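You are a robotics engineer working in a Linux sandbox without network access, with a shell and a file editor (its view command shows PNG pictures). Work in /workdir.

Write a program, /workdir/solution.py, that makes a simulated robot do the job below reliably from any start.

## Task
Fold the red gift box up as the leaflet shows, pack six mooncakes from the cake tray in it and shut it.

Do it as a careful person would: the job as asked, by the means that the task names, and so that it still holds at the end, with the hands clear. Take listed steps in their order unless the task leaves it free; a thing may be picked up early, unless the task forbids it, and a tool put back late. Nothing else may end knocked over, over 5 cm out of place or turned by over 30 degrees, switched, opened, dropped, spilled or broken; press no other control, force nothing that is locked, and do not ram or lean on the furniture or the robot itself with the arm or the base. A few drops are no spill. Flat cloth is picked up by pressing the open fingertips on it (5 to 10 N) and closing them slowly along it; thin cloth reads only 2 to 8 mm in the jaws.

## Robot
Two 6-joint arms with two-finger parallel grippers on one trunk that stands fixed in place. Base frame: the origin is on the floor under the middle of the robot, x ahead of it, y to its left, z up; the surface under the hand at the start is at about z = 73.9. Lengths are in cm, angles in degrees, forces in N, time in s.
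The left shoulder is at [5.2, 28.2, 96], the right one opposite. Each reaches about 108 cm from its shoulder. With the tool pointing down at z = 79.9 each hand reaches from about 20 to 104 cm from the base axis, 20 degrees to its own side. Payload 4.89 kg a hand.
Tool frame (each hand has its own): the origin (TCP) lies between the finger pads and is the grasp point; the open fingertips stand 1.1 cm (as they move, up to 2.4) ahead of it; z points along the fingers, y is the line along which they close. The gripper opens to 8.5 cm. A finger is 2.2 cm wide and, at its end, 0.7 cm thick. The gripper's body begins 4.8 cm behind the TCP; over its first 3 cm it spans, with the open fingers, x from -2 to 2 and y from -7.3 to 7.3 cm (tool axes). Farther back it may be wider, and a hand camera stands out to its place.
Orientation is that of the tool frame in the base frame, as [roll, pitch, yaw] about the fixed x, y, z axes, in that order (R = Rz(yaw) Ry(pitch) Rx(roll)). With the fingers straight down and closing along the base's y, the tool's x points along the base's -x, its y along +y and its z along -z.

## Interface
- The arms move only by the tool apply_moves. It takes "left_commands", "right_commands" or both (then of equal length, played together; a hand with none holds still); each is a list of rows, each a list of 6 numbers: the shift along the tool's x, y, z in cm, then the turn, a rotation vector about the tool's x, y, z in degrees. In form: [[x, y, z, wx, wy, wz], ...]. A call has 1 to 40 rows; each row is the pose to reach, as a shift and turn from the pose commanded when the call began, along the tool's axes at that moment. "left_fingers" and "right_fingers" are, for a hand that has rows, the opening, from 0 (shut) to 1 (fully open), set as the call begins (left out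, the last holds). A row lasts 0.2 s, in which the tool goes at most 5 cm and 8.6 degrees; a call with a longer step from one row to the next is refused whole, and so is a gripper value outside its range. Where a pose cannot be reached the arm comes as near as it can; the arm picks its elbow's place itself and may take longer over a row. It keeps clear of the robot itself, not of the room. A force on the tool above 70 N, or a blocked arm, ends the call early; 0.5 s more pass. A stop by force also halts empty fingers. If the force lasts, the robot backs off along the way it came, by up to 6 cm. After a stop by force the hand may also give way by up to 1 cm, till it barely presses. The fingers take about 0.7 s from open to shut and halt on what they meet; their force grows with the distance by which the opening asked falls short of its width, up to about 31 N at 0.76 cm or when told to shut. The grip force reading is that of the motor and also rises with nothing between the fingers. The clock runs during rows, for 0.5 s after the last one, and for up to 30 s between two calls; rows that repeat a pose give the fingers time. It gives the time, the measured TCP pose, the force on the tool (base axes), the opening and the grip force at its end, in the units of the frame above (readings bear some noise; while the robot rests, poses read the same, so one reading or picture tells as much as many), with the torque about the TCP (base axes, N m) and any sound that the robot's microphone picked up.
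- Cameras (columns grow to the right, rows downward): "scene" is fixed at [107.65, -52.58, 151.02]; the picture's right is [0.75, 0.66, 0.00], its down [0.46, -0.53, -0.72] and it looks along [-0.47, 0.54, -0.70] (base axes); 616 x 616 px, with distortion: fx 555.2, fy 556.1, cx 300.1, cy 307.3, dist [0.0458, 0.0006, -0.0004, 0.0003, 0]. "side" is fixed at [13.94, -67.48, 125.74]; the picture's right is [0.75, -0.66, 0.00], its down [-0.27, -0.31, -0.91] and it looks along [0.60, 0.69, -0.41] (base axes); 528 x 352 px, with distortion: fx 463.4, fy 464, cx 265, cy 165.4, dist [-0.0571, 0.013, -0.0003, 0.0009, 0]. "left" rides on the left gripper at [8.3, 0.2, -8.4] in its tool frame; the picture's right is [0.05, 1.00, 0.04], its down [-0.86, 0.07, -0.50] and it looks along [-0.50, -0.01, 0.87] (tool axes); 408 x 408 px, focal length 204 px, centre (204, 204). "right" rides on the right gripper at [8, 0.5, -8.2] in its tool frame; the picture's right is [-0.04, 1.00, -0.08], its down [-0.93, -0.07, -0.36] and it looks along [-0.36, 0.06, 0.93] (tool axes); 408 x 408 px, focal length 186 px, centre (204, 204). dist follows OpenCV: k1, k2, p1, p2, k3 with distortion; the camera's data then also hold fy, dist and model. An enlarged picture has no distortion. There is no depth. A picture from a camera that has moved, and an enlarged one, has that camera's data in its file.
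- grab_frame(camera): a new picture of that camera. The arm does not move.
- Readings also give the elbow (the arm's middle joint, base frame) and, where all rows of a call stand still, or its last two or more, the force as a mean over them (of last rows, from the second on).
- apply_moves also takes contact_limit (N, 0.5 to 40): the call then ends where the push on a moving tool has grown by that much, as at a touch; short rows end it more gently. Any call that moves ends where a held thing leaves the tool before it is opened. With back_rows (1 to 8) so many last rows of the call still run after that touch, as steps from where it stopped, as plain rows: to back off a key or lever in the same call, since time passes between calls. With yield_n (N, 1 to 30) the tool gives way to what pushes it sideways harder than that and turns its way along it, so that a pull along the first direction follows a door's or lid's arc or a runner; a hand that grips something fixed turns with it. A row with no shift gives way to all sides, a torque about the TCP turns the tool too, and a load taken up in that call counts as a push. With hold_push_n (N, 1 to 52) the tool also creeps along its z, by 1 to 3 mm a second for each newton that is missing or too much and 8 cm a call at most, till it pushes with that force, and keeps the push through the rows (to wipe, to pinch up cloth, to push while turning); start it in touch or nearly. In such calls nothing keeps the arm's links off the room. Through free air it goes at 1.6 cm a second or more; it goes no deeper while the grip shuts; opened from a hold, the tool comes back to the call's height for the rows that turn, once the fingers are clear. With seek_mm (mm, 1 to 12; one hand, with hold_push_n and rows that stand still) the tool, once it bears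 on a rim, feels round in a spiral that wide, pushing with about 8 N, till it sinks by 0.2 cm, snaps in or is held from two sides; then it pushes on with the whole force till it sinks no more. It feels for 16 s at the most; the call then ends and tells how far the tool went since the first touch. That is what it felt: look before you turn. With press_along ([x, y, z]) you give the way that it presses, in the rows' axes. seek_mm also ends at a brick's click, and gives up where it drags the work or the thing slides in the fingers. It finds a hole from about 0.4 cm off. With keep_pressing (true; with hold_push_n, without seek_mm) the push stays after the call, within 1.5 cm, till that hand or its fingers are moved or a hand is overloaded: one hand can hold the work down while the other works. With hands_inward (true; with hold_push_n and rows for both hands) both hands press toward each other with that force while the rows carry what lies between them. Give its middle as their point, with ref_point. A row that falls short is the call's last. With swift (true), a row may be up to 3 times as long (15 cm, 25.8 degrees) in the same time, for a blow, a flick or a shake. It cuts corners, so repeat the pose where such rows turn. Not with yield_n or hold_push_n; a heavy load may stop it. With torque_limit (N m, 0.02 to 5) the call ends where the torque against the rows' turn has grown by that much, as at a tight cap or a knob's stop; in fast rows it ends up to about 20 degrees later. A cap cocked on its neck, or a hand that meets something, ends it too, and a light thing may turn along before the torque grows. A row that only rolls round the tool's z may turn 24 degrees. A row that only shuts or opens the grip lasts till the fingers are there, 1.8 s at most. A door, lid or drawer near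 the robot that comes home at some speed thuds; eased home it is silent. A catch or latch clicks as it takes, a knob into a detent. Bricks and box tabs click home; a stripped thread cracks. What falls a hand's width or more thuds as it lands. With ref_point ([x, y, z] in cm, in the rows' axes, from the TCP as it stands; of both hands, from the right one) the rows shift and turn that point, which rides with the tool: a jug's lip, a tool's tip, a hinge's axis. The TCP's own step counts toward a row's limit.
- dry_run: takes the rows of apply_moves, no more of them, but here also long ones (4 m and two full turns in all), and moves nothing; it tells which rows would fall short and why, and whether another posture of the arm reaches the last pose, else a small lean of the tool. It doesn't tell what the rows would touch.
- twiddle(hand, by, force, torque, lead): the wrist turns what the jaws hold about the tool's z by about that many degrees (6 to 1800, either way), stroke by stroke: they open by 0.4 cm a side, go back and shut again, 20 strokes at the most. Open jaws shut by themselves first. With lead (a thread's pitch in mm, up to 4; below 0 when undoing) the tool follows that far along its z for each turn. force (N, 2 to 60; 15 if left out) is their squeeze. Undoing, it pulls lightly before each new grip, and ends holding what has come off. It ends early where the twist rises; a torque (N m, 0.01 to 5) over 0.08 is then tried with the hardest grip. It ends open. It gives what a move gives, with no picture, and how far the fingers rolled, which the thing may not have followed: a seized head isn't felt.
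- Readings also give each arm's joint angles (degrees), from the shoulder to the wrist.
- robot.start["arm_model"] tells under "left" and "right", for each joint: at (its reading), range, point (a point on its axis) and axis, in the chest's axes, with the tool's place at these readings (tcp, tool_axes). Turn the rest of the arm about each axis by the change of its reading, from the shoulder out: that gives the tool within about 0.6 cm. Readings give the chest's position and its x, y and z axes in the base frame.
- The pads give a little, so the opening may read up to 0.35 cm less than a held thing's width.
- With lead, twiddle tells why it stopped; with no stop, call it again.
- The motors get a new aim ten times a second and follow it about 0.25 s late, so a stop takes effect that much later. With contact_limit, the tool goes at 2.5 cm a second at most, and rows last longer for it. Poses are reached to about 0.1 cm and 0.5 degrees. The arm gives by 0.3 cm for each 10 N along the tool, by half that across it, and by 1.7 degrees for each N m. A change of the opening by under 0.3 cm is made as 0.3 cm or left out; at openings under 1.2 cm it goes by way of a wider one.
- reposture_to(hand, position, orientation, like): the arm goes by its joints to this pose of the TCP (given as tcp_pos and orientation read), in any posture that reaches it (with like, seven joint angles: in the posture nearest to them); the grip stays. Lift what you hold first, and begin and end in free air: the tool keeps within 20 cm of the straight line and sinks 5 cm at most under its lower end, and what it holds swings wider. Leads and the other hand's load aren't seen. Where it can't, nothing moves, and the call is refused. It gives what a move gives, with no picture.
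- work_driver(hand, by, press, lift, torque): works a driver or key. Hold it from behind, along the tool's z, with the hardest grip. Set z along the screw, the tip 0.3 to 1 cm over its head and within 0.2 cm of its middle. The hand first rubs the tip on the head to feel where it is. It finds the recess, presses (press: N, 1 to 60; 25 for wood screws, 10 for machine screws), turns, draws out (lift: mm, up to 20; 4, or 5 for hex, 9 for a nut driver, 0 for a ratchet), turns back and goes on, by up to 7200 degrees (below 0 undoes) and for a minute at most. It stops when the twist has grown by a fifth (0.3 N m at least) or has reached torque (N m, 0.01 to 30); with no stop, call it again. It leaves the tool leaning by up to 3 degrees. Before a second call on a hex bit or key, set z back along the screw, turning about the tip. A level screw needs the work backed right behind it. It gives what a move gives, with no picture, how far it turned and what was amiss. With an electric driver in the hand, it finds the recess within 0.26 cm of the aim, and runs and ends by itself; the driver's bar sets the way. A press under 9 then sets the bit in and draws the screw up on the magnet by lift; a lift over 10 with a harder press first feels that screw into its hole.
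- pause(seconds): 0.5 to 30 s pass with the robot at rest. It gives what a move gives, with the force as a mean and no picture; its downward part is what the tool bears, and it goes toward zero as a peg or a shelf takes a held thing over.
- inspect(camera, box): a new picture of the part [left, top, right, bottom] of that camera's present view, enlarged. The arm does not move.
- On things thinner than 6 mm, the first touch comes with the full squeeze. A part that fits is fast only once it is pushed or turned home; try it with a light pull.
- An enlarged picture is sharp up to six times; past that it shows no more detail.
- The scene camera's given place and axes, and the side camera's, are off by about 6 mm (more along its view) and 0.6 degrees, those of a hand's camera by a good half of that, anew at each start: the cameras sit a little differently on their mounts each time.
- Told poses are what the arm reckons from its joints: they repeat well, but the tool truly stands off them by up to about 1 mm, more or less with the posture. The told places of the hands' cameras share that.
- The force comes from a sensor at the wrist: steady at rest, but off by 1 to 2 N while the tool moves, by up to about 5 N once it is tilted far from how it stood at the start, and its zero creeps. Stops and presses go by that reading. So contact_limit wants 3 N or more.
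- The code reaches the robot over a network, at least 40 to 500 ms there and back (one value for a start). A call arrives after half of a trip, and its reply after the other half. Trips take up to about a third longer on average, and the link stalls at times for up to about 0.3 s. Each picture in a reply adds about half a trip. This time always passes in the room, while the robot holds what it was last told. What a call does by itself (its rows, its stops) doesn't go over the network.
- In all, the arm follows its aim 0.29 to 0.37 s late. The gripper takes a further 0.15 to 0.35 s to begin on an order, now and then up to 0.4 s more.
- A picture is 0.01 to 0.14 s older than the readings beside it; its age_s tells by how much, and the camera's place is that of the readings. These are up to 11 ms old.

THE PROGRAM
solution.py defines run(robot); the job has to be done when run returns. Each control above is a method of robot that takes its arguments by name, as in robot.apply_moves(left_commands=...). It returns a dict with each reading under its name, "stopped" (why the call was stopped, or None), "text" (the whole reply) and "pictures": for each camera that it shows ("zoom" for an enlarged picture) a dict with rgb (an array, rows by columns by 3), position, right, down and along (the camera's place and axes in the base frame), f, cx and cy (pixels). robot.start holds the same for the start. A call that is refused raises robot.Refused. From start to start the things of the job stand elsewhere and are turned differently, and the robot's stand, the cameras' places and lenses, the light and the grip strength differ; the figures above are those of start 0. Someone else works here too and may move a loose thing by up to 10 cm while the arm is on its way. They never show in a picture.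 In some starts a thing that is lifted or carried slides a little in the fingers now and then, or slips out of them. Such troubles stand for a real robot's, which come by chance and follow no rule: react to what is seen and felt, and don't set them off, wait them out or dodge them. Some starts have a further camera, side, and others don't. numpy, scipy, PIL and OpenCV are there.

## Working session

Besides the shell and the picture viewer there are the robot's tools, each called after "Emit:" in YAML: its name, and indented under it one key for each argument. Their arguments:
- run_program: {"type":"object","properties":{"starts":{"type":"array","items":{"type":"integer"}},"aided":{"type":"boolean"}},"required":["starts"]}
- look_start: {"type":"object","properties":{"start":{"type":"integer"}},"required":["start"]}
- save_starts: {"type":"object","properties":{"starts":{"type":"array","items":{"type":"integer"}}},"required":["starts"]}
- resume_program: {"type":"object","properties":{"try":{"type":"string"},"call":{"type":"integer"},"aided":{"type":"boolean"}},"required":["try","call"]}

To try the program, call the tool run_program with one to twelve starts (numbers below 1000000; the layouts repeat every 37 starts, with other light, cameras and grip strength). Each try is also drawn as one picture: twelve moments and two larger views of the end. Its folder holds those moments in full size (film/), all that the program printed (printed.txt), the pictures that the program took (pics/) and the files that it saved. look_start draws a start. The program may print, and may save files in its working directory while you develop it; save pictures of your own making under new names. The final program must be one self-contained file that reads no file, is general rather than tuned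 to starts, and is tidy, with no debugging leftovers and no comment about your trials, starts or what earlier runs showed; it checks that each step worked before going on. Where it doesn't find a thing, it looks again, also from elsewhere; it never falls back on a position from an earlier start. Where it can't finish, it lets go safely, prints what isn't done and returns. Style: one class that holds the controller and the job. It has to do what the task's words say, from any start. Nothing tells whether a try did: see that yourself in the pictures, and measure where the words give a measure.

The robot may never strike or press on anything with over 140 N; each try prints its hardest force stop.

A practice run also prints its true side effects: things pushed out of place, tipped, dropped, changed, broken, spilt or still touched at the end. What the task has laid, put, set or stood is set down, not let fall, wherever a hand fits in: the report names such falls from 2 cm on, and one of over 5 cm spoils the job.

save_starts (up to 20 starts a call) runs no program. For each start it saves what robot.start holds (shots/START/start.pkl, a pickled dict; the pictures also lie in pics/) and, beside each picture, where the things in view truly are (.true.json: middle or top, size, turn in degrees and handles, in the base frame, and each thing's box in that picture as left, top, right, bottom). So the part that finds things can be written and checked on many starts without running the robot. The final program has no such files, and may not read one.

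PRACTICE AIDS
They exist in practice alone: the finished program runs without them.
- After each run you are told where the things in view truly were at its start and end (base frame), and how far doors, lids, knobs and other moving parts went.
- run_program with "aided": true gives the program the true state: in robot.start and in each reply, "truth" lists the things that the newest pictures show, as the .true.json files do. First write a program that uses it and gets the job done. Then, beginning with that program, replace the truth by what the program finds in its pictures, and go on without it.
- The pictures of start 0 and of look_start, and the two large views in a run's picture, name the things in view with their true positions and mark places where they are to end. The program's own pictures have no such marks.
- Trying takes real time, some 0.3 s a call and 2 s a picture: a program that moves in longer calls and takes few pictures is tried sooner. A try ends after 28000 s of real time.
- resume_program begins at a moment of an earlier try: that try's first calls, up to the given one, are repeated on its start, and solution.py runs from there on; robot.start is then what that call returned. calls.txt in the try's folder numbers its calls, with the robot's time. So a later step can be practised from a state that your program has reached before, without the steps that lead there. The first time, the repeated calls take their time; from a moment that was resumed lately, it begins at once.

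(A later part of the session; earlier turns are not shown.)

```bash
cd /workdir && cat src/b_arms.py src/c_eyes.py
```

```text
class BoxPacker:
    """The controller of both arms, their eyes and the job."""

    def __init__(self, robot):
        self.robot = robot
        self.reading = robot.start
        self.aim = {hand: self.measured(hand) for hand in HANDS}
        self.jaws = {hand: min(self.width(hand), 8.5) for hand in HANDS}
        self.lens = {hand: np.linalg.inv(self.aim[hand]) @ self.camera_pose(robot.start["pictures"][hand]) for hand in HANDS}
        self.mount_error = {camera: np.zeros(6) for camera in robot.start["pictures"]}
        self.overviews = {camera: self.view(camera, picture) for camera, picture in robot.start["pictures"].items()}
        self.warm_level = {}  # camera -> warmth that parts wood, card and cakes from floor, tray and leaflet
        self.card_red = {}  # camera -> redness of the table and of the card
        self.table = 74.0
        self.place = None  # x, y and yaw of the box
        self.angles = dict.fromkeys(PANELS, 0.0)
        self.bent = set()  # panels whose creases have been worked on
        self.table_edge = None  # inward normal and offset of the edge next to the robot
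        self.room = np.zeros(3), np.full((1, 1, 1), 99.0)  # a grid's corner and its distances from things
        self.stages = [dict(stage) for stage in STAGES]  # what is still to be folded
        self.ways = {}  # step -> the ways to do it
        self.cakes = []  # x, y and height of the foot of those that are still to be packed
        self.slots = list(SLOTS)  # places in the box that are still empty
        self.tray = None  # x and y where the cakes were last seen
        self.bite = 0.25  # by how much the jaws shut beyond a cake's diameter
        self.cake_size = np.array([4.6, 2.6])  # diameter and height, until they are measured

    # ---------------------------------------------------------------- readings and motion

    def measured(self, hand):
        rotation = Rotation.from_euler("xyz", self.reading[hand + "_orientation"], degrees=True)
        return pose(self.reading[hand + "_tcp_pos"], rotation.as_matrix())

    def force(self, hand):
        return np.array(self.reading.get(hand + "_mean force", self.reading[hand + "_wrist_force"]))

    def width(self, hand):
        return self.reading[hand + "_gripper_width"]

    def squeeze(self, hand):
        return self.reading[hand + "_finger_force"]

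    def move(self, paths=None, jaws=None, step=4.5, dwell=0, touch=None, loaded=False):
        """Takes hands through lists of poses, together, and tells whether they got to the end.

        A push that grows by `touch` ends the move; so does losing the load of a `loaded` hand.
        """
        jaws = dict(jaws or {})
        paths = {hand: [self.aim[hand]] for hand in jaws} | (paths or {})
        count = max(map(len, paths.values())) + dwell
        rows = subdivide({hand: [self.aim[hand], *path] + [path[-1]] * (count - len(path))
                          for hand, path in paths.items()}, step)
        self.jaws.update(jaws)
        done, total = 0, len(next(iter(rows.values())))
        while done < total:
            order = {"contact_limit": touch} if touch else {}
            order |= {hand + "_fingers": float(np.clip(jaws.pop(hand) / 8.5, 0, 1)) for hand in list(jaws)}
            for hand in rows:
                steps = np.linalg.inv(self.aim[hand]) @ np.array(rows[hand][done:done + 40])
                turns = Rotation.from_matrix(steps[:, :3, :3]).as_rotvec(degrees=True)
                order[hand + "_commands"] = np.hstack([steps[:, :3, 3], turns]).tolist()
            self.reading = self.robot.apply_moves(**order)
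            why = self.reading["stopped"]
            for hand in rows:
                self.aim[hand] = self.measured(hand) if why else rows[hand][done:done + 40][-1]
            if not why:
                done += 40
            elif "left the tool" in why and not loaded:
                row = re.search(r"row (\d+)", why)
                done += max(1, int(row[1]) - 2) if row else 1
                rows_left = subdivide({hand: [self.aim[hand], *rows[hand][min(done, total - 1):]] for hand in rows}, step)
                rows, done, total = rows_left, 0, len(next(iter(rows_left.values())))
            elif touch or loaded:
                return False
            else:
                raise RuntimeError(why)
        return True

    # ---------------------------------------------------------------- reach and clearance

    def hand_spheres(self, hand, opening):
        """Spheres (x, y, z, radius) in the tool frame that cover a hand and its camera, fingers first."""
        pad, tip = opening / 2, finger_length(opening)
        finger = [(x, pad + y, tip - z, r) for y, z, r in ((0.4, 0.5, 0.55), (0.55, 1.7, 0.65), (0.7, 3.1, 0.8))
                  for x in (-0.55, 0.55)]
        finger += [(x, pad + 0.75, tip - 4.6, 0.95) for x in (-1.1, 1.1)]
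        finger += [(0, pad + 2.4, tip - 5.3, 0.9), (0, 4.1 + 0.58 * pad, -4.6 - 0.42 * pad, 1.1),
                   (0, 5.5 + 0.15 * pad, -6.3 - 0.56 * pad, 1.2), (0, 1 + pad / 2, -5.2, 2.1), (0, 1.6, -8.4, 3.1)]
        spheres = [(x, side * y, z, r) for x, y, z, r in finger for side in (-1, 1)]
        spheres += [(0, 0, -11.7, 4.2), (0, 0, -15.7, 4.4), (0, 0, -20, 4.6), (0, 0, -24.2, 5), (0, 0, -27.5, 4.5)]
        spheres += [(-4.5, 0, -12, 2.7), (5.5, 0, -10.5, 1.5), (*carry(self.lens[hand], -1.6 * Z), 2.7)]
        return np.array(spheres)

    def posture(self, hand, tcps, opening):
        """For each TCP pose, the centres of the spheres that cover arm and hand; their radii; the reach to spare."""
        tcps = np.reshape(tcps, (-1, 4, 4))
        side = OUTWARD[hand]
        shoulder = np.array([6, side * 42, 96.0])
        wrist = tcps[:, :3, 3] - 24.2 * tcps[:, :3, 2]
        dx, dy = (wrist - shoulder)[:, :2].T
        heading = np.arctan2(dy, dx) + side * np.arcsin(np.minimum(1, 13.4 / np.hypot(dx, dy)))
        across = np.stack([-np.sin(heading), np.cos(heading), 0 * heading], 1)
        link = unit(np.cross(tcps[:, :3, 2], across))
        knee = wrist - 10 * link
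        forearm_end = knee + side * 13.4 * across
        span = np.linalg.norm(forearm_end - shoulder, axis=1)
        way = unit(forearm_end - shoulder)
        along = np.minimum(42.5, (span ** 2 + 42.5 ** 2 - 39.2 ** 2) / (2 * span))[:, None]
        elbow = shoulder + along * way + np.sqrt(42.5 ** 2 - along ** 2) * np.cross(way, across)
        roll = np.degrees(np.arccos(np.clip(-np.sum(tcps[:, :3, 0] * link, 1), -1, 1)))
        arm = [wrist - 5 * link, knee, knee - 3 * link] + [knee + side * d * across for d in (6, 11, 15)]
        arm += [forearm_end + (elbow - forearm_end) * share for share in (0.15, 0.3, 0.45, 0.6)]
        own = self.hand_spheres(hand, opening)
        centres = np.einsum("nij,kj->nki", tcps[:, :3, :3], own[:, :3]) + tcps[:, None, :3, 3]
        return (np.concatenate([centres, np.stack(arm, 1)], 1), np.append(own[:, 3], [4.8] * len(arm)),
                np.minimum(80.7 - span, (168 - roll) / 4))


    def box_points(self, angles):
        """Points in the box frame on the rims of the panels."""
        frames = fold(angles)
        return np.vstack([carry(frames[name], rim) for name, (rim, _) in RIMS.items()])

    def clearance(self, parts, frames=np.eye(4), obstacles=None):
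        """For each frame and pose, the least room to the arms' reach, to things about and to each other."""
        shape = np.broadcast_shapes(*((*np.shape(frames)[:-2], len(part.poses)) for part in parts))
        bodies, room = [], np.inf
        for hand, opening, poses in parts:
            centres, radii, spare = self.posture(hand, frames[..., None, :, :] @ np.array(poses), opening)
            spare = np.minimum(spare, np.min(self.elbow_room(centres) - radii, 1))
            if obstacles is not None:
                spare = np.minimum(spare, [np.min(cdist(body, obstacles).min(1) - radii) for body in centres])
            room = np.minimum(room, spare.reshape(*shape[:-1], -1))
            bodies.append((np.broadcast_to(centres.reshape(*shape[:-1], -1, len(radii), 3), (*shape, len(radii), 3)), radii))
        for (one, one_radii), (other, other_radii) in itertools.combinations(bodies, 2):
            for index in zip(*np.nonzero(np.broadcast_to(room.min(-1, keepdims=True) > -3, shape))):
                room[index] = min(room[index], np.min(cdist(one[index], other[index]) - one_radii[:, None] - other_radii))
        return room

    def lifted(self, tcp, height=HOVER):
        return pose(Z * max(0, self.table + height - tcp[2, 3])) @ tcp

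    def beside_box(self, hand, back=9, aside=16):
        """A point so far from the box toward the robot and toward the hand's own side."""
        return self.place[:2] + [-back, OUTWARD[hand] * aside]

    def lookout(self, hand, point, yaw=0, height=26):
        """An upright pose over a point, or as near to that as the hand reaches."""
        shoulder = np.array([6, 42 * OUTWARD[hand]])
        way = point[:2] - shoulder
        return pose([*(shoulder + way * min(1, 85 / np.linalg.norm(way))), self.table + height], attitude(yaw))

    def travel(self, goals, jaws=None):
        """Takes the hands to their goals through free air; a hand without a goal goes to its rest."""
        rests = {hand: self.lookout(hand, self.beside_box(hand, 20, 30), height=18) for hand in HANDS}
        goals, jaws = rests | goals, jaws or {}
        box = carry(self.box_frame(), self.box_points(self.angles))
        best, least = None, -0.6
        for height, route in itertools.product((HOVER, 19, 27), ROUTES):
            paths = {}
            for hand, order in zip(HANDS, route.split()):
                stops = self.aim[hand], rests[hand], goals[hand]
                paths[hand] = [stops[0], *(self.lifted(stops[int(k)], height) for k in order), stops[2]]
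            rows = subdivide(paths, 2)
            room = self.clearance([Part(hand, jaws.get(hand, self.jaws[hand]), rows[hand]) for hand in HANDS], obstacles=box)
            spare = room.min() - min(1, room[0], room[-1])
            if spare > least:
                best, least = paths, spare
            if spare > -0.2:
                break
        if best is None:
            raise RuntimeError("the hands have no free way")
        self.move({hand: path[1:] for hand, path in best.items()}, jaws)

    def withdraw(self):
        """Lifts both hands straight up, clear of the walls."""
        self.move({hand: [self.lifted(self.aim[hand])] for hand in HANDS})

    def work(self, paths=None, jaws=None, **options):
        """A move with poses in the box frame."""
        return self.move({hand: list(self.box_frame() @ np.array(path)) for hand, path in (paths or {}).items()}, jaws, **options)
    # ---------------------------------------------------------------- pictures

    @staticmethod
    def camera_pose(picture):
        return pose(picture["position"], np.transpose([picture["right"], picture["down"], picture["along"]]))

    def view(self, camera, picture):
        """A picture's redness, its tones (warmth, hue, brightness), its camera and the part of it that the robot leaves open."""
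        red, green, blue = cv2.split(cv2.GaussianBlur(np.asarray(picture["rgb"], np.float32) + 4, (0, 0), 0.8))
        view = {"camera": camera, "red": (red - green) / (red + green),
                "tones": [np.log(red / blue), 2 * np.log(red / green), 0.7 * np.log(red + green)],
                "pose": self.camera_pose(picture), "dist": picture.get("dist"),
                "mount": self.measured(camera)[:3, :3] if camera in HANDS else np.eye(3),
                "focal": np.array([picture["f"], picture.get("fy") or picture["f"]]),
                "centre": np.array([picture["cx"], picture["cy"]]) - 0.5, "open": np.ones(red.shape, np.uint8)}
        ring = np.arange(0, 360, 30)[:, None]
        for hand in HANDS:
            centres, radii, _ = self.posture(hand, self.measured(hand), self.width(hand))
            for centre, radius in zip(centres[0], radii + (0.5 if camera == hand else 0.9)):
                ray = centre - view["pose"][:3, 3]
                if ray @ view["pose"][:3, 2] > radius + 1:
                    a = unit(np.cross(ray, view["pose"][:3, 0]))
                    disc = centre + radius * (cos(ring) * a + sin(ring) * unit(np.cross(ray, a)))
                    shade(view["open"], self.project(view, disc), 0)
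        return view

    def project(self, view, points, error=None):
        """Pixels of points in the base frame, with the camera's mounting error taken out."""
        error = self.mount_error[view["camera"]] if error is None else error
        axes = turn(view["mount"] @ error[3:]) @ view["pose"][:3, :3]
        seen = (points - view["pose"][:3, 3] - view["mount"] @ error[:3]) @ axes
        flat = seen[..., :2] / np.maximum(seen[..., 2:], 0.3)
        if view["dist"] is not None:
            k1, k2, p1, p2, k3 = view["dist"]
            x, y = flat[..., :1], flat[..., 1:]
            r2 = np.minimum(x * x + y * y, 1.5)
            skew = np.concatenate([2 * p1 * x * y + p2 * (r2 + 2 * x * x), 2 * p2 * x * y + p1 * (r2 + 2 * y * y)], -1)
            flat = flat * (1 + k1 * r2 + k2 * r2 ** 2 + k3 * r2 ** 3) + skew
        return flat * view["focal"] + view["centre"]

    def snap(self, camera, middle=None, radius=32):
        """A new view; of a fixed camera, enlarged round a point if one is given."""
        if middle is None or camera in HANDS:
            return self.view(camera, self.robot.grab_frame(camera=camera)["pictures"][camera])
        whole = self.overviews[camera]
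        size = np.array(whole["red"].shape[::-1])
        half = min(whole["focal"][0] * radius / np.linalg.norm(middle - whole["pose"][:3, 3]), size.min() / 2)
        centre = np.clip(self.project(whole, middle), half, size - half)
        box = [int(value) for value in (*(centre - half), *(centre + half))]
        return self.view(camera, self.robot.inspect(camera=camera, box=box)["pictures"]["zoom"])

    def level_grid(self, middle, radius, cell, height):
        """A square of points on a level plane; rows go with x and columns with y."""
        steps = np.arange(-radius, radius + cell / 2, cell)
        x, y = np.meshgrid(middle[0] + steps, middle[1] + steps, indexing="ij")
        return np.stack([x, y, np.full_like(x, self.table + height)], -1)

    def lay_out(self, view, image, grid):
        """The values of one of a view's images at a grid's points, and which of those it sees."""
        pixels = self.project(view, grid)
        return sample(image, pixels, 0), sample(view["open"], pixels, 0) > 0.99

    # ---------------------------------------------------------------- seeing the box

    def box_frame(self, places=None):
        """The box frame in the base frame: where the box lies, or for one or many other places."""
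        x, y, yaw = np.transpose(self.place if places is None else places)
        frames = np.tile(pose(self.table * Z), (*np.shape(yaw), 1, 1))
        frames[..., 0, [0, 1, 3]] = np.transpose([cos(yaw), -sin(yaw), x])
        frames[..., 1, [0, 1, 3]] = np.transpose([sin(yaw), cos(yaw), y])
        return frames

    def silhouette(self, view, place, angles):
        mask = np.zeros_like(view["open"])
        box, frames = self.box_frame(place), fold(angles)
        for name, panel in PANELS.items():
            shade(mask, self.project(view, carry(box @ frames[name], panel[3])))
        return mask

    def search_box(self, views):
        """The place on the table where the box's shape stands out most as redder than what lies round it."""
        middle, reach = (np.array([72.0, 10.0, 0.0]), 50) if self.place is None else (self.place, 18)
        yaws = middle[2] + np.arange(-90, 91, 5)
        wide, narrow = (self.level_grid(middle, radius, 1, 0) for radius in (reach + 40, 40))
        scores = np.zeros((len(yaws), 2 * reach + 1, 2 * reach + 1))
        for view in views:
            red, seen = self.lay_out(view, view["red"], wide)
            votes = [np.float32(np.clip((red - level) / 0.03, -1, 1) * seen) for level in np.arange(0.16, 0.45, 0.04)]
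            for score, yaw in zip(scores, yaws):
                mask = self.silhouette(view, [*middle[:2], yaw], self.angles)
                shape = np.float32(sample(mask, self.project(view, narrow), 0))
                ring = ndimage.maximum_filter(shape, 7) - shape
                pattern = shape - ring * shape.sum() / (ring.sum() + 1)
                score += np.max([cv2.matchTemplate(vote, pattern, cv2.TM_CCORR) for vote in votes], 0)
        best, row, column = np.unravel_index(np.argmax(scores), scores.shape)
        return np.array([middle[0] + row - reach, middle[1] + column - reach, yaws[best]])

    def match_outline(self, view, place, angles, reach):
        """Pairs points on the model's outline with the nearest red-to-not-red edges within `reach` cm.

        Gives the points' panels, the points in the flat blank, the edges' pixels and outward
        normals, the cm that a pixel spans, and the number of outline points that are in sight.
        """
        box, frames = self.box_frame(place), fold(angles)
        owner, flat, points, ways = [], [], [], []
        for index, (name, (rim, along)) in enumerate(RIMS.items()):
            frame = box @ frames[name]
            face = rim + Z * CARD / 2 * np.sign(frame[:3, 2] @ (view["pose"][:3, 3] - carry(frame, rim[0])))
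            owner += [index] * len(rim)
            flat.append(face), points.append(carry(frame, face)), ways.append(along @ frame[:3, :3].T)
        owner, flat, points, ways = np.array(owner), np.vstack(flat), np.vstack(points), np.vstack(ways)
        pixels = self.project(view, points)
        normals = unit(self.project(view, points + 0.1 * ways) - pixels) @ np.array([[0, 1], [-1, 0]])
        scale = (points - view["pose"][:3, 3]) @ view["pose"][:3, 2] / view["focal"][0]
        mask = self.silhouette(view, place, angles)
        ahead, behind = (sample(mask, pixels + sign * np.array([2.5, 4, 6])[:, None, None] * normals).mean(0) for sign in (1, -1))
        normals[ahead > behind] *= -1
        keep = (np.minimum(ahead, behind) < 0.05) & (np.maximum(ahead, behind) > 0.6) & (scale * view["focal"][0] > 4)
        keep &= sample(view["open"], pixels, 0) > 0.99
        owner, flat, pixels, normals, scale = owner[keep], flat[keep], pixels[keep], normals[keep], scale[keep]
        if keep.sum() < 5:
            return owner[:0], flat[:0], pixels[:0], normals[:0], scale[:0], 0
        steps = np.arange(-40, 40.1, 0.5)
        line = pixels[:, None] + steps[:, None] * normals[:, None]
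        red = np.where(sample(view["open"], line, 0) > 0.99, sample(view["red"], line), np.nan)
        drop = -ndimage.gaussian_filter1d(red, 2, axis=1, order=1, truncate=3)
        inside, beyond = np.roll(red, 6, 1), np.roll(red, -6, 1)
        table, card = self.card_red[view["camera"]]
        level = (table + card) / 2
        good = (inside > level) & (beyond < level + 0.2 * (card - table)) & (drop > 0.04 * (card - table))
        offset = np.abs(steps) / np.maximum(reach / scale, 2.5)[:, None]
        merit = np.where(good & (offset < 1), drop * (1 - 0.3 * offset ** 2), 0)
        best, rows = np.clip(merit.argmax(1), 1, len(steps) - 2), np.arange(len(merit))
        before, peak, after = (drop[rows, best + k] for k in (-1, 0, 1))
        found = (merit.max(1) > 0) & (2 * peak > before + after)
        shift = steps[best] + 0.25 * np.clip((after - before) / np.where(found, 2 * peak - before - after, 1), -2, 2)
        edges = pixels + shift[:, None] * normals
        return owner[found], flat[found], edges[found], normals[found], scale[found], len(found)

    def learn_colours(self, views, place):
        """Notes how the card, the table round it and the grey things look to each camera."""
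        for camera in {view["camera"] for view in views}:
            card, table, rest = [], [], []
            for view in (view for view in views if view["camera"] == camera):
                mask, colours = self.silhouette(view, place, self.angles), np.dstack([view["red"], view["tones"][0]])
                ring = cv2.dilate(mask, np.ones((49, 49))) - cv2.dilate(mask, np.ones((19, 19)))
                for pixels, region in ((card, cv2.erode(mask, np.ones((9, 9)))), (table, ring), (rest, 1 - mask)):
                    pixels.append(colours[(region & view["open"]) > 0])
            card, table, rest = np.vstack(card), np.vstack(table), np.vstack(rest)[:, 1]
            if min(len(card), len(table)) > 300:
                self.card_red[camera], warmths = zip(np.percentile(table, 65, 0), np.median(card, 0))
                grey = np.median(np.append(rest[rest < min(warmths) - 0.4], min(warmths) - 0.6))
                self.warm_level[camera] = (min(warmths) + grey) / 2

    def fit_box(self, views, place, calibrate=False):
        """Fits the box's place and bent creases, or else the cameras' mounts, to its outline in the views.

        Gives the place, the angles, the mounting errors and, for each view, how many points of
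        the outline agree and how many are in sight.
        """
        views = [view for view in views if view["camera"] in self.card_red]
        creases = sorted(self.bent)
        cameras = sorted({view["camera"] for view in views}) if calibrate else []
        guess = np.concatenate([place, [self.angles[name] for name in creases], np.zeros(6 * len(cameras))])
        doubt = np.concatenate([[2, 2, 6], [8] * len(creases), *([[0.6] * 6] * len(cameras))])

        def unpack(values):
            errors = values[3 + len(creases):].reshape(-1, 6)
            return values[:3], self.angles | dict(zip(creases, values[3:])), self.mount_error | dict(zip(cameras, errors))

        def misfits(values, matches):
            where, angles, errors = unpack(values)
            folded = fold(angles)
            frames = self.box_frame(where) @ np.array([folded[name] for name in PANELS])
            for view, (owner, flat, edges, normals, scale, _) in zip(views, matches):
                points = np.einsum("nij,nj->ni", frames[owner, :3, :3], flat) + frames[owner, :3, 3]
                yield np.sum((self.project(view, points, errors[view["camera"]]) - edges) * normals, 1) * scale

        def cost(values, matches, tolerance):
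            misfit = np.concatenate(list(misfits(values, matches)))
            return np.append(misfit / (1 + (misfit / tolerance) ** 2) ** 0.4, 0.15 * (values - guess) / doubt)

        values, kept = guess, self.mount_error
        for reach in (2.2, 1.2, 0.6, 0.4):
            where, angles, self.mount_error = unpack(values)
            matches = [self.match_outline(view, where, angles, reach) for view in views]
            values = optimize.least_squares(cost, values, args=(matches, reach / 3), x_scale=doubt, max_nfev=8).x
        counts = [(np.sum(np.abs(misfit) < 0.2), match[-1]) for misfit, match in zip(misfits(values, matches), matches)]
        result = *unpack(values), np.array(counts)
        self.mount_error = kept
        return result


    def likely_angle(self, views, crease):
        """The angle of one crease at which the box's silhouette best covers what is red."""
        choices = np.append(self.angles[crease], np.arange(0, 121, 8))
        cover = np.append(4.0, np.zeros(len(choices) - 1))
        for view in views:
            table, card = self.card_red[view["camera"]]
            pixel = np.linalg.norm(view["pose"][:3, 3] - self.box_frame()[:3, 3]) / view["focal"][0]
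            vote = np.clip(4 * (view["red"] - table) / (card - table) - 2, -1, 1) * view["open"] * pixel ** 2
            cover += [np.sum(vote * self.silhouette(view, self.place, self.angles | {crease: angle})) for angle in choices]
        return choices[cover.argmax()]

    def recognise(self, views, place, creases=()):
        """Takes over the box's place and angles if they agree with the views; `creases` may be at any angle."""
        known = self.place, self.angles
        self.place, self.angles, _, counts = self.fit_box(views, place)
        for crease in creases:
            angle = self.likely_angle(views, crease)
            if abs(angle - self.angles[crease]) > 8:
                self.angles[crease] = angle
                self.place, self.angles, _, counts = self.fit_box(views, self.place)
        agreeing, in_sight = counts.sum(0)
        if agreeing < max(60, 0.62 * in_sight):
            self.place, self.angles = known
            return False
        return True

    def look(self, creases=()):
        """Finds the box anew: where it was, else round about, else with the hands out of the way."""
        for _ in range(2):
            views = [self.snap(camera, carry(self.box_frame(), 5 * Y)) for camera in (*HANDS, "scene")]
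            if self.recognise(views, self.place, creases) or self.recognise(views, self.search_box(views), creases):
                return
            self.travel({hand: self.lookout(hand, self.beside_box(hand)) for hand in HANDS})
            creases = [name for name in PANELS if name in self.bent]
        raise RuntimeError("the box is not to be made out")
```

```bash
cd /workdir && cat src/e_plan.py src/f_fold.py
```

```text
    def survey(self):
        """Finds the box, the table's height, the errors of the cameras' mounts and what stands about."""
        for _ in range(3):
            views = list(self.overviews.values())
            self.place = self.search_box(views)
            self.learn_colours(views, self.place)
            self.place = self.fit_box(views, self.place, calibrate=True)[0]
            self.feel_table()
            views = []
            for yaw, height in ((0, 13), (55, 26), (-55, 26)):
                self.travel({hand: self.lookout(hand, self.beside_box(hand), yaw, height) for hand in HANDS})
                views += [self.snap(hand) for hand in HANDS]
            views.append(self.snap("scene"))
            self.overviews = {view["camera"]: view for view in views}
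            self.learn_colours(views, self.place)
            place, _, errors, counts = self.fit_box(views, self.place, calibrate=True)
            if len(counts) == len(views) and np.all(counts[:, 0] >= 0.65 * counts[:, 1]):
                self.place, self.mount_error = place, errors
                return self.chart_table(views)
        raise RuntimeError("the flat box is not to be found")

    def feel_table(self):
        """Takes the table's height from a touch on the box's floor."""
        above = self.box_frame() @ fingertip(2.5 * Z, attitude(-self.place[2]))
        hand = max(HANDS, key=lambda hand: self.posture(hand, above, 0)[2][0])
        self.travel({hand: above, OTHER[hand]: self.lookout(OTHER[hand], self.beside_box(OTHER[hand], 12, 30))}, dict.fromkeys(HANDS, 0))
        if self.move({hand: [pose(-5 * Z) @ above]}, step=0.25, touch=4):
            raise RuntimeError("there is no table under the box")
        self.move({hand: [pose(-0.3 * Z) @ self.aim[hand]]}, dwell=2)
        self.table = carry(self.measured(hand), finger_length(0) * Z)[2] - CARD
        self.withdraw()

    # ---------------------------------------------------------------- choosing how and where to work

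    def holds(self, worker, spots, standing):
        """Ways for the other hand to press the card down, clear of the worker and of the standing panels."""
        hand = OTHER[worker.hand]
        own, others = self.hand_spheres(hand, 0), self.hand_spheres(worker.hand, worker.opening)
        walls = self.box_points(standing)
        walls = np.insert(walls[walls[:, 2] > 1], 3, 0, 1)
        things = np.vstack([walls, *(np.c_[carry(tcp, others[:, :3]), others[:, 3]] for tcp in worker.poses)])
        for back, aside in ((0, 15), (0, 35), (15, 30), (0, 45), (25, 30), (15, 45), (34, 34), (25, 45), (42, 15)):
            options = [pressing(spot, -OUTWARD[hand] * yaw, (-back, OUTWARD[hand] * aside))
                       for yaw in sorted(range(-105, 136, 15), key=abs) for spot in spots]
            rooms = [min(np.min(cdist(centres, things[:, :3]) - things[:, 3] - own[:, 3:]),
                         np.min((centres[:, 2] - own[:, 3])[own[:, 3] > 1]) - 0.7, 1.2)
                     for centres in (carry(tcp, own[:, :3]) for tcp in options)]
            if max(rooms) > 0.4:
                yield worker, Part(hand, 0, [options[np.argmax(rooms)]])

    def list_ways(self, name):
        """The ways to do a step, the most favoured first, each as the working and the helping hand's part."""
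        _, hinge, way, _ = PANELS[name]
        stage = next(index for index, stage in enumerate(STAGES) if name in stage)
        standing = dict.fromkeys(PANELS, 0) | {crease: angle for past in STAGES[:stage + 1] for crease, angle in past.items()}
        standing |= dict.fromkeys(("front wall", "wall top"), standing["inner wall"])
        if name == "lid":
            return [(Part("left", 0, [under_lid(15, 23), under_lid(60), on_lid(0), on_lid(50), on_lid(62), on_lid(77)]),
                     Part("right", 0, [poking("right", -9, 3.8)] * 4 + [tucking(62, 90), tucking(77, 0)]))]
        if name == "back wall":
            worker = Part("left", 3, [on_flap(0) @ pose(-4 * Z), on_flap(30), on_flap(60), on_flap(95)])
            return [(worker, Part("right", 3, [on_front(lean)])) for lean in (-13, -22)]
        if name == "inner wall":
            return [(Part("right", 3.6, [rolling(*point, lean) for point in ((-12.6, 5.5), (-2.5, 9.3), (1.5, 0.6))]),
                     Part("left", 3, [on_side(1, 3, 20)])) for lean in (0, -15)]
        if name.endswith("ear"):
            hand, opening = ("left", 4.5) if way[1] > 0 else ("right", 0)
            points = (-3.5 - opening / 2, 3.2), (2.8 - opening / 2, -2)
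            return [(Part(hand, opening, [at_ear(name, *point, way[1] * lean) for point in points]),
                     Part(OTHER[hand], 3, [on_side(np.sign(hinge[0]), -3 * way[1], -way[1] * away)]))
                    for lean, away in ((0, 28), (0, 38) if way[1] > 0 else (30, 15))]
        if name == "front wall":
            poses, spots = [hooking(name, FRONT + 0.6, 0), hooking(name, 0, 9)], [(0, 2), (0, 5), (0, 12)]
        else:
            depth = WALL if name.endswith("side") else BRIM
            poses = [hooking(name, depth + 0.6, 0), overbending(name, depth, 90), overbending(name, depth, 170)]
            spots = [(hinge - way * back)[:2] for back in ((9.2, 11.5, 7) if name == "flap" else (13.3, 15.6, 11.5, 10))]
        hands = HANDS[::-1] if name == "front wall" else HANDS
        return [hold for hand in hands for hold in self.holds(Part(hand, 0, poses), spots, standing)]

    def rate(self, ways, places):
        """For each place of the box, the index of the best of the ways and the room that it leaves, up to 2 cm."""
        frames = self.box_frame(places)
        choice, best = np.zeros(len(places), int), np.full(len(places), -9.0)
        for index, parts in enumerate(ways):
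            open_ = np.flatnonzero(best < 0.7)
            if len(open_) == 0:
                break
            room = np.minimum(2, self.clearance(parts, frames[open_]).min(1))
            for part in parts:
                tip = carry(part.poses[0], finger_length(0) * Z)
                inland = self.inland(frames[open_] @ np.append(tip, 1))
                if tip[2] < 1:  # a pressing tip needs the table under it; a hooking one must not meet the table's edge
                    room = np.minimum(room, inland - 1.5 if tip[2] > 0.1 else np.abs(inland + 1.7) - 1.7)
            better = room > best[open_] + 0.1
            choice[open_[better]], best[open_[better]] = index, room[better]
        return choice, best

    def rate_step(self, name, places):
        if name not in self.ways:
            self.ways[name] = self.list_ways(name)
        choice, room = self.rate(self.ways[name], places)
        for slot in self.slots[:3] if name == "lid" else ():
            ways = [[Part("right", 5, [on_cake(slot, 45, lean)])] for lean in (0, 12)]
            room = np.minimum(room, self.rate(ways, places)[1])
        return choice, room

    def handles(self):
        """The ways for one hand to take the box along: by a wall if one stands, else by pressing on the floor."""
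        sides = [sx for end, sx in (("near", -1), ("far", 1)) if self.angles[end + " side"] > 70]
        if sides:
            return [[Part(hand, 2.4, [on_side(sx, 0.1 * OUTWARD[hand], lean * OUTWARD[hand], 3.2)])]
                    for lean in (0, 25) for sx in sides for hand in HANDS]
        return [[Part(hand, 0, [pressing((0, 2), 0, (lean, 0))])] for lean in (0, -20) for hand in HANDS]

    def better_place(self, stages):
        """A place within one slide from which most of the coming steps can be done, and the way to slide there."""
        handles = self.handles()
        turns = np.arange(-90, 61, 10) if handles[0][0].opening else [0]
        places = self.place + np.array(list(itertools.product(np.arange(-21, 22, 1.5), np.arange(-30, 31, 3), turns)))
        places = places[(self.inland(places) > 8) & (np.abs(places[:, 2]) < 65)]
        rim = self.box_points(self.angles)[::3]
        leeway = np.minimum(self.elbow_room(carry(self.box_frame(), rim)) - 0.4, 1)
        for share in (1, 0.5, 0.25, 0.75):
            frames = self.box_frame(self.place + share * (places - self.place))
            points = np.vstack([PANELS["floor"][3], rim]) @ frames[:, :3, :3].transpose(0, 2, 1) + frames[:, None, :3, 3]
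            clear = np.all(self.elbow_room(points[:, 4:]) > (1 if share == 1 else leeway), 1)
            places = places[clear & np.all(self.inland(points[:, :4]) > (0.5 if share == 1 else -3), 1)]
        usable = [way for way in handles if self.rate([way], [self.place])[1][0] > 0]
        choice, room = self.rate(usable, places)
        merit = np.where(room > 0, -np.linalg.norm((places - self.place) * [1, 1, 0.3], axis=1) / 25, -np.inf)
        alive = np.flatnonzero(room > 0)
        for stage in stages:
            if len(alive):
                rooms = np.array([self.rate_step(name, places[alive])[1] for name in stage])
                merit[alive] += np.sum((rooms > 0.3) * (5 + np.minimum(rooms, 0.8)), 0)
                alive = alive[rooms.min(0) > 0.3]
        if not np.any(merit > 0):
            return None
        return places[merit.argmax()], usable[choice[merit.argmax()]]

    def choose(self, stages):
        """The next step and the way to do it; the box is slid first if none can be done where it lies."""
        for slides in itertools.count():
            ratings = {name: self.rate_step(name, [self.place]) for name in stages[0]}
            name = max(ratings, key=lambda name: min(ratings[name][1][0], 0))
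            (index,), (room,) = ratings[name]
            safe = np.min(self.inland(carry(self.box_frame(), PANELS["floor"][3]))) > -1.5
            move = self.better_place(stages) if (room < 0 or not safe) and slides < 6 else None
            if move:
                self.slide(*move)
            elif room > -1:
                return name, self.ways[name][index]
            else:
                raise RuntimeError("there is no room to work on the " + name)

    # ---------------------------------------------------------------- folding

    def take_up(self, parts):
        """Brings the hands over their first poses, sees that the box is still there and lowers them."""
        planned = self.place
        self.travel({part.hand: self.lifted(self.box_frame() @ part.poses[0]) for part in parts},
                    {part.hand: part.opening for part in parts})
        self.look()
        if np.linalg.norm((self.place - planned) * [1, 1, 0.3]) > 1.2:
            raise RuntimeError("the box has been moved")
        lowest = {hand: [pose(Z * (poses[0][2, 3] < 3)) @ poses[0]] for hand, _, poses in parts}
        if not self.work(lowest, touch=10, dwell=2):
            raise RuntimeError("a hand met something on its way down")

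    def hold(self, part):
        """Shuts open jaws on the wall between them, or presses shut ones on the card; gives the hand's pose."""
        tcp = part.poses[0] if part.opening else pose(-0.75 * Z) @ part.poses[0]
        unloaded = self.force(part.hand)
        self.work({part.hand: [tcp]}, {part.hand: 0}, step=0.5, dwell=3)
        if part.opening and self.width(part.hand) < 0.02:
            raise RuntimeError("the jaws found no wall to hold")
        if not part.opening and (self.force(part.hand) - unloaded)[2] < 6:
            raise RuntimeError("the holding hand feels no table")
        return tcp

    def slide(self, place, parts):
        """Slides the box along the table toward a place."""
        self.take_up(parts)
        hand, opening, _ = parts[0]
        tcp = self.hold(parts[0])
        shift = place - self.place
        if opening:
            tcp = pose(0.15 * Z) @ tcp
        else:
            shift *= [1.15, 1.15, 0]  # pressed card lags behind the fingers
        count = int(np.linalg.norm(shift * [1, 1, 0.3])) + 2
        self.move({hand: list(self.box_frame(np.linspace(self.place, self.place + shift, count)) @ tcp)}, dwell=1)
        self.place = place
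        self.move(jaws={hand: opening}, dwell=2)
        self.withdraw()
        self.look()

    def hook_edge(self, name, hand, depth):
        """Pushes a panel's cut edge toward its crease, so that it clings to the fingers, and lifts it."""
        if self.angles[name] > 10:
            arc = np.linspace(min(self.angles[name], 60), 60, 6)
            path = [(depth + 0.6, depth * sin(arc[0]) - 0.7)] + [(depth * cos(angle) - 0.3, depth * sin(angle) - 0.7) for angle in arc]
            self.work({hand: [hooking(name, *point) for point in path]}, step=1)
            return
        unloaded = self.force(hand)
        self.work({hand: [hooking(name, depth + 0.6, -0.2)]}, step=0.3, dwell=2)
        ground = carry(self.measured(hand), finger_length(0) * Z)[2] - self.table
        push, wanted = (0.4, 7) if depth > WALL else (0.55, 9)

        def stroke(points, **options):
            self.work({hand: [hooking(name, out, ground + up) for out, up in points]}, **options)

        stroke([(depth + 0.3, -0.1), (depth - push, -0.1), (depth - push, 0.35)], step=0.2, dwell=2)
        felt = (self.force(hand) - unloaded) @ self.box_frame()[:3, :3] @ PANELS[name][2]
        push += np.clip((wanted - felt) / 20, -0.25, 0.25)
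        stroke([(depth + 0.2, 0.2), (depth + 0.2, -0.15), (depth - push, -0.1)], step=0.2)
        arc = np.arange(0, 61, 5)
        radii = depth - np.interp(arc, [20, 60], [push, 0.25])
        stroke(zip(radii * cos(arc), radii * sin(arc) - 0.05))

    def fold_up(self, name, worker, holder):
        """Raises a side, a wing or the flap and bends it far over, so that it springs back to upright."""
        depth, over = {"side": (WALL, 166), "wing": (BRIM, 176), "flap": (BRIM, 160)}[name.split()[-1]]
        self.hold(holder)
        self.hook_edge(name, worker.hand, depth)
        self.work({worker.hand: [overbending(name, depth, angle) for angle in np.linspace(90, over, 6)]}, step=1, dwell=1)
        back = [overbending(name, depth, angle) for angle in np.linspace(over, 90, 4)]
        self.work({worker.hand: [*back, hooking(name, 2, 3.5)]}, step=1.5)

    def fold_ear(self, name, worker, holder):
        """Sweeps an ear in while its side is held; a back ear is also pinched flat, as nothing holds it later."""
        hand, opening, poses = worker
        lean, behind = attitude_of(poses[0])[2], opening / 2 + 0.4 if opening else 0

        def arc(angles):
            return [at_ear(name, 3.2 * sin(angle) - behind, 3.2 * cos(angle), lean) for angle in angles]

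        self.hold(holder)
        self.work({hand: arc(range(0, 121, 20))}, step=1.2)
        if opening:
            self.work({hand: [at_ear(name, 0.3, -2.6, lean)]}, step=1.2)
            self.move(jaws={hand: 0.8}, dwell=3)
            self.move(jaws={hand: opening}, dwell=2)
        self.work({hand: arc((120, 90, 60, 40))})
        self.move(jaws={holder.hand: holder.opening}, dwell=2)

    def raise_front(self, name, worker, holder):
        """Stands the front wall up against the ears and lets it spring back, so that a finger fits under it."""
        self.hold(holder)
        self.hook_edge(name, worker.hand, FRONT)
        path = (2.5, 9.3), (0, 9), (0, 9), (0, 9), (2.5, 9), (6, 7.5), (11, 6)
        self.work({worker.hand: [hooking(name, *point) for point in path]}, step=1.5)

    def roll_front(self, name, worker, holder):
        """Rolls the inner wall over the front ears and pinches it to the front wall till its tabs lock."""
        hand, opening, poses = worker
        lean, behind = attitude_of(poses[0])[1], opening / 2 + 0.75
        self.hold(holder)
        path = [(-10, min(5.5, FRONT * sin(self.angles["front wall"]) - 0.6))]
        path += [(-FRONT * cos(angle), FRONT * sin(angle) - 1.35) for angle in (45, 60, 75, 90)]
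        path += [(0.2 + 3.8 * sin(angle), 5.4 + 3.8 * cos(angle)) for angle in (17, 30, 47, 60, 72, 85)]
        self.work({hand: [rolling(inward - behind, up, lean) for inward, up in path]}, step=1)
        self.work({hand: [rolling(4 - behind, up, lean) for up in (4.5, 1.7)]}, step=0.6)
        for width, up in ((2.4, 1.7), (2.4, 0.6), (1.8, 0.6), (1.4, 0.6), (1, 0.6), (0, 0.6)):
            self.work({hand: [rolling(max(width, 0.7) / 2 - 0.1, up, lean)]}, {hand: width}, dwell=2)
        locked = 0.3 < self.width(hand) < 0.85
        self.move(jaws={hand: 4, holder.hand: holder.opening}, dwell=2)
        if not locked:
            raise RuntimeError("the inner wall's tabs did not lock")
        self.angles |= dict.fromkeys(("front wall", "wall top", "near front ear", "far front ear"), 90)
        self.bent -= {"near front ear", "far front ear"}

    def crease_back(self, name, worker, holder):
        """Swings lid and back wall up by the flap, so that they stay raised enough for a finger."""
        hand = worker.hand
        self.hold(holder)
        self.work({hand: [on_flap(0)]}, step=2)
        self.hold(Part(hand, worker.opening, [on_flap(0)]))
        self.work({hand: [on_flap(angle) for angle in range(5, 96, 5)]})
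        self.work({hand: [on_flap(angle) for angle in range(90, 29, -5)]})
        self.move(jaws={hand: 5, holder.hand: holder.opening}, dwell=3)
        self.work({hand: [on_flap(30) @ pose(-5 * Z)]})
        self.angles["flap"] = 44

    def shut_lid(self, name, worker, helper):
        """Raises the back wall, lowers the lid with its wings inside, tucks the flap in and presses the lid home."""
        self.work({"right": [poking("right", -7.35, 3.8)]}, step=1)
        lowest = min(18, self.angles["back wall"] - 8)
        self.work({"left": [under_lid(lowest - 3, 23)] + [under_lid(angle) for angle in np.linspace(lowest, 85, 14)]
                   + [on_lid(0, 11.5), on_lid(0)]}, step=2)
        self.work({"left": [on_lid(angle) for angle in range(5, 51, 5)]})
        self.angles |= {"back wall": 90, "flap": 90}
        self.work({"right": [poking("right", -12, 6), poking("right", -12, 12)]})
        self.work({"left": [on_lid(56), on_lid(62)]}, step=1)
        self.work({"right": [tucking(62, flap) for flap in range(90, -1, -10)]}, step=1)
        lids, radii = (67, 72, 77), (3, 2.6, 1.9)
        self.work({"left": [on_lid(lid) for lid in lids], "right": [tucking(lid, -3, radius) for lid, radius in zip(lids, radii)]}, step=0.5)
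        self.work({"right": [poking("right", -13, 8)]})
        self.work({"left": [on_lid(84), on_lid(90)]}, step=0.4, dwell=3)
```

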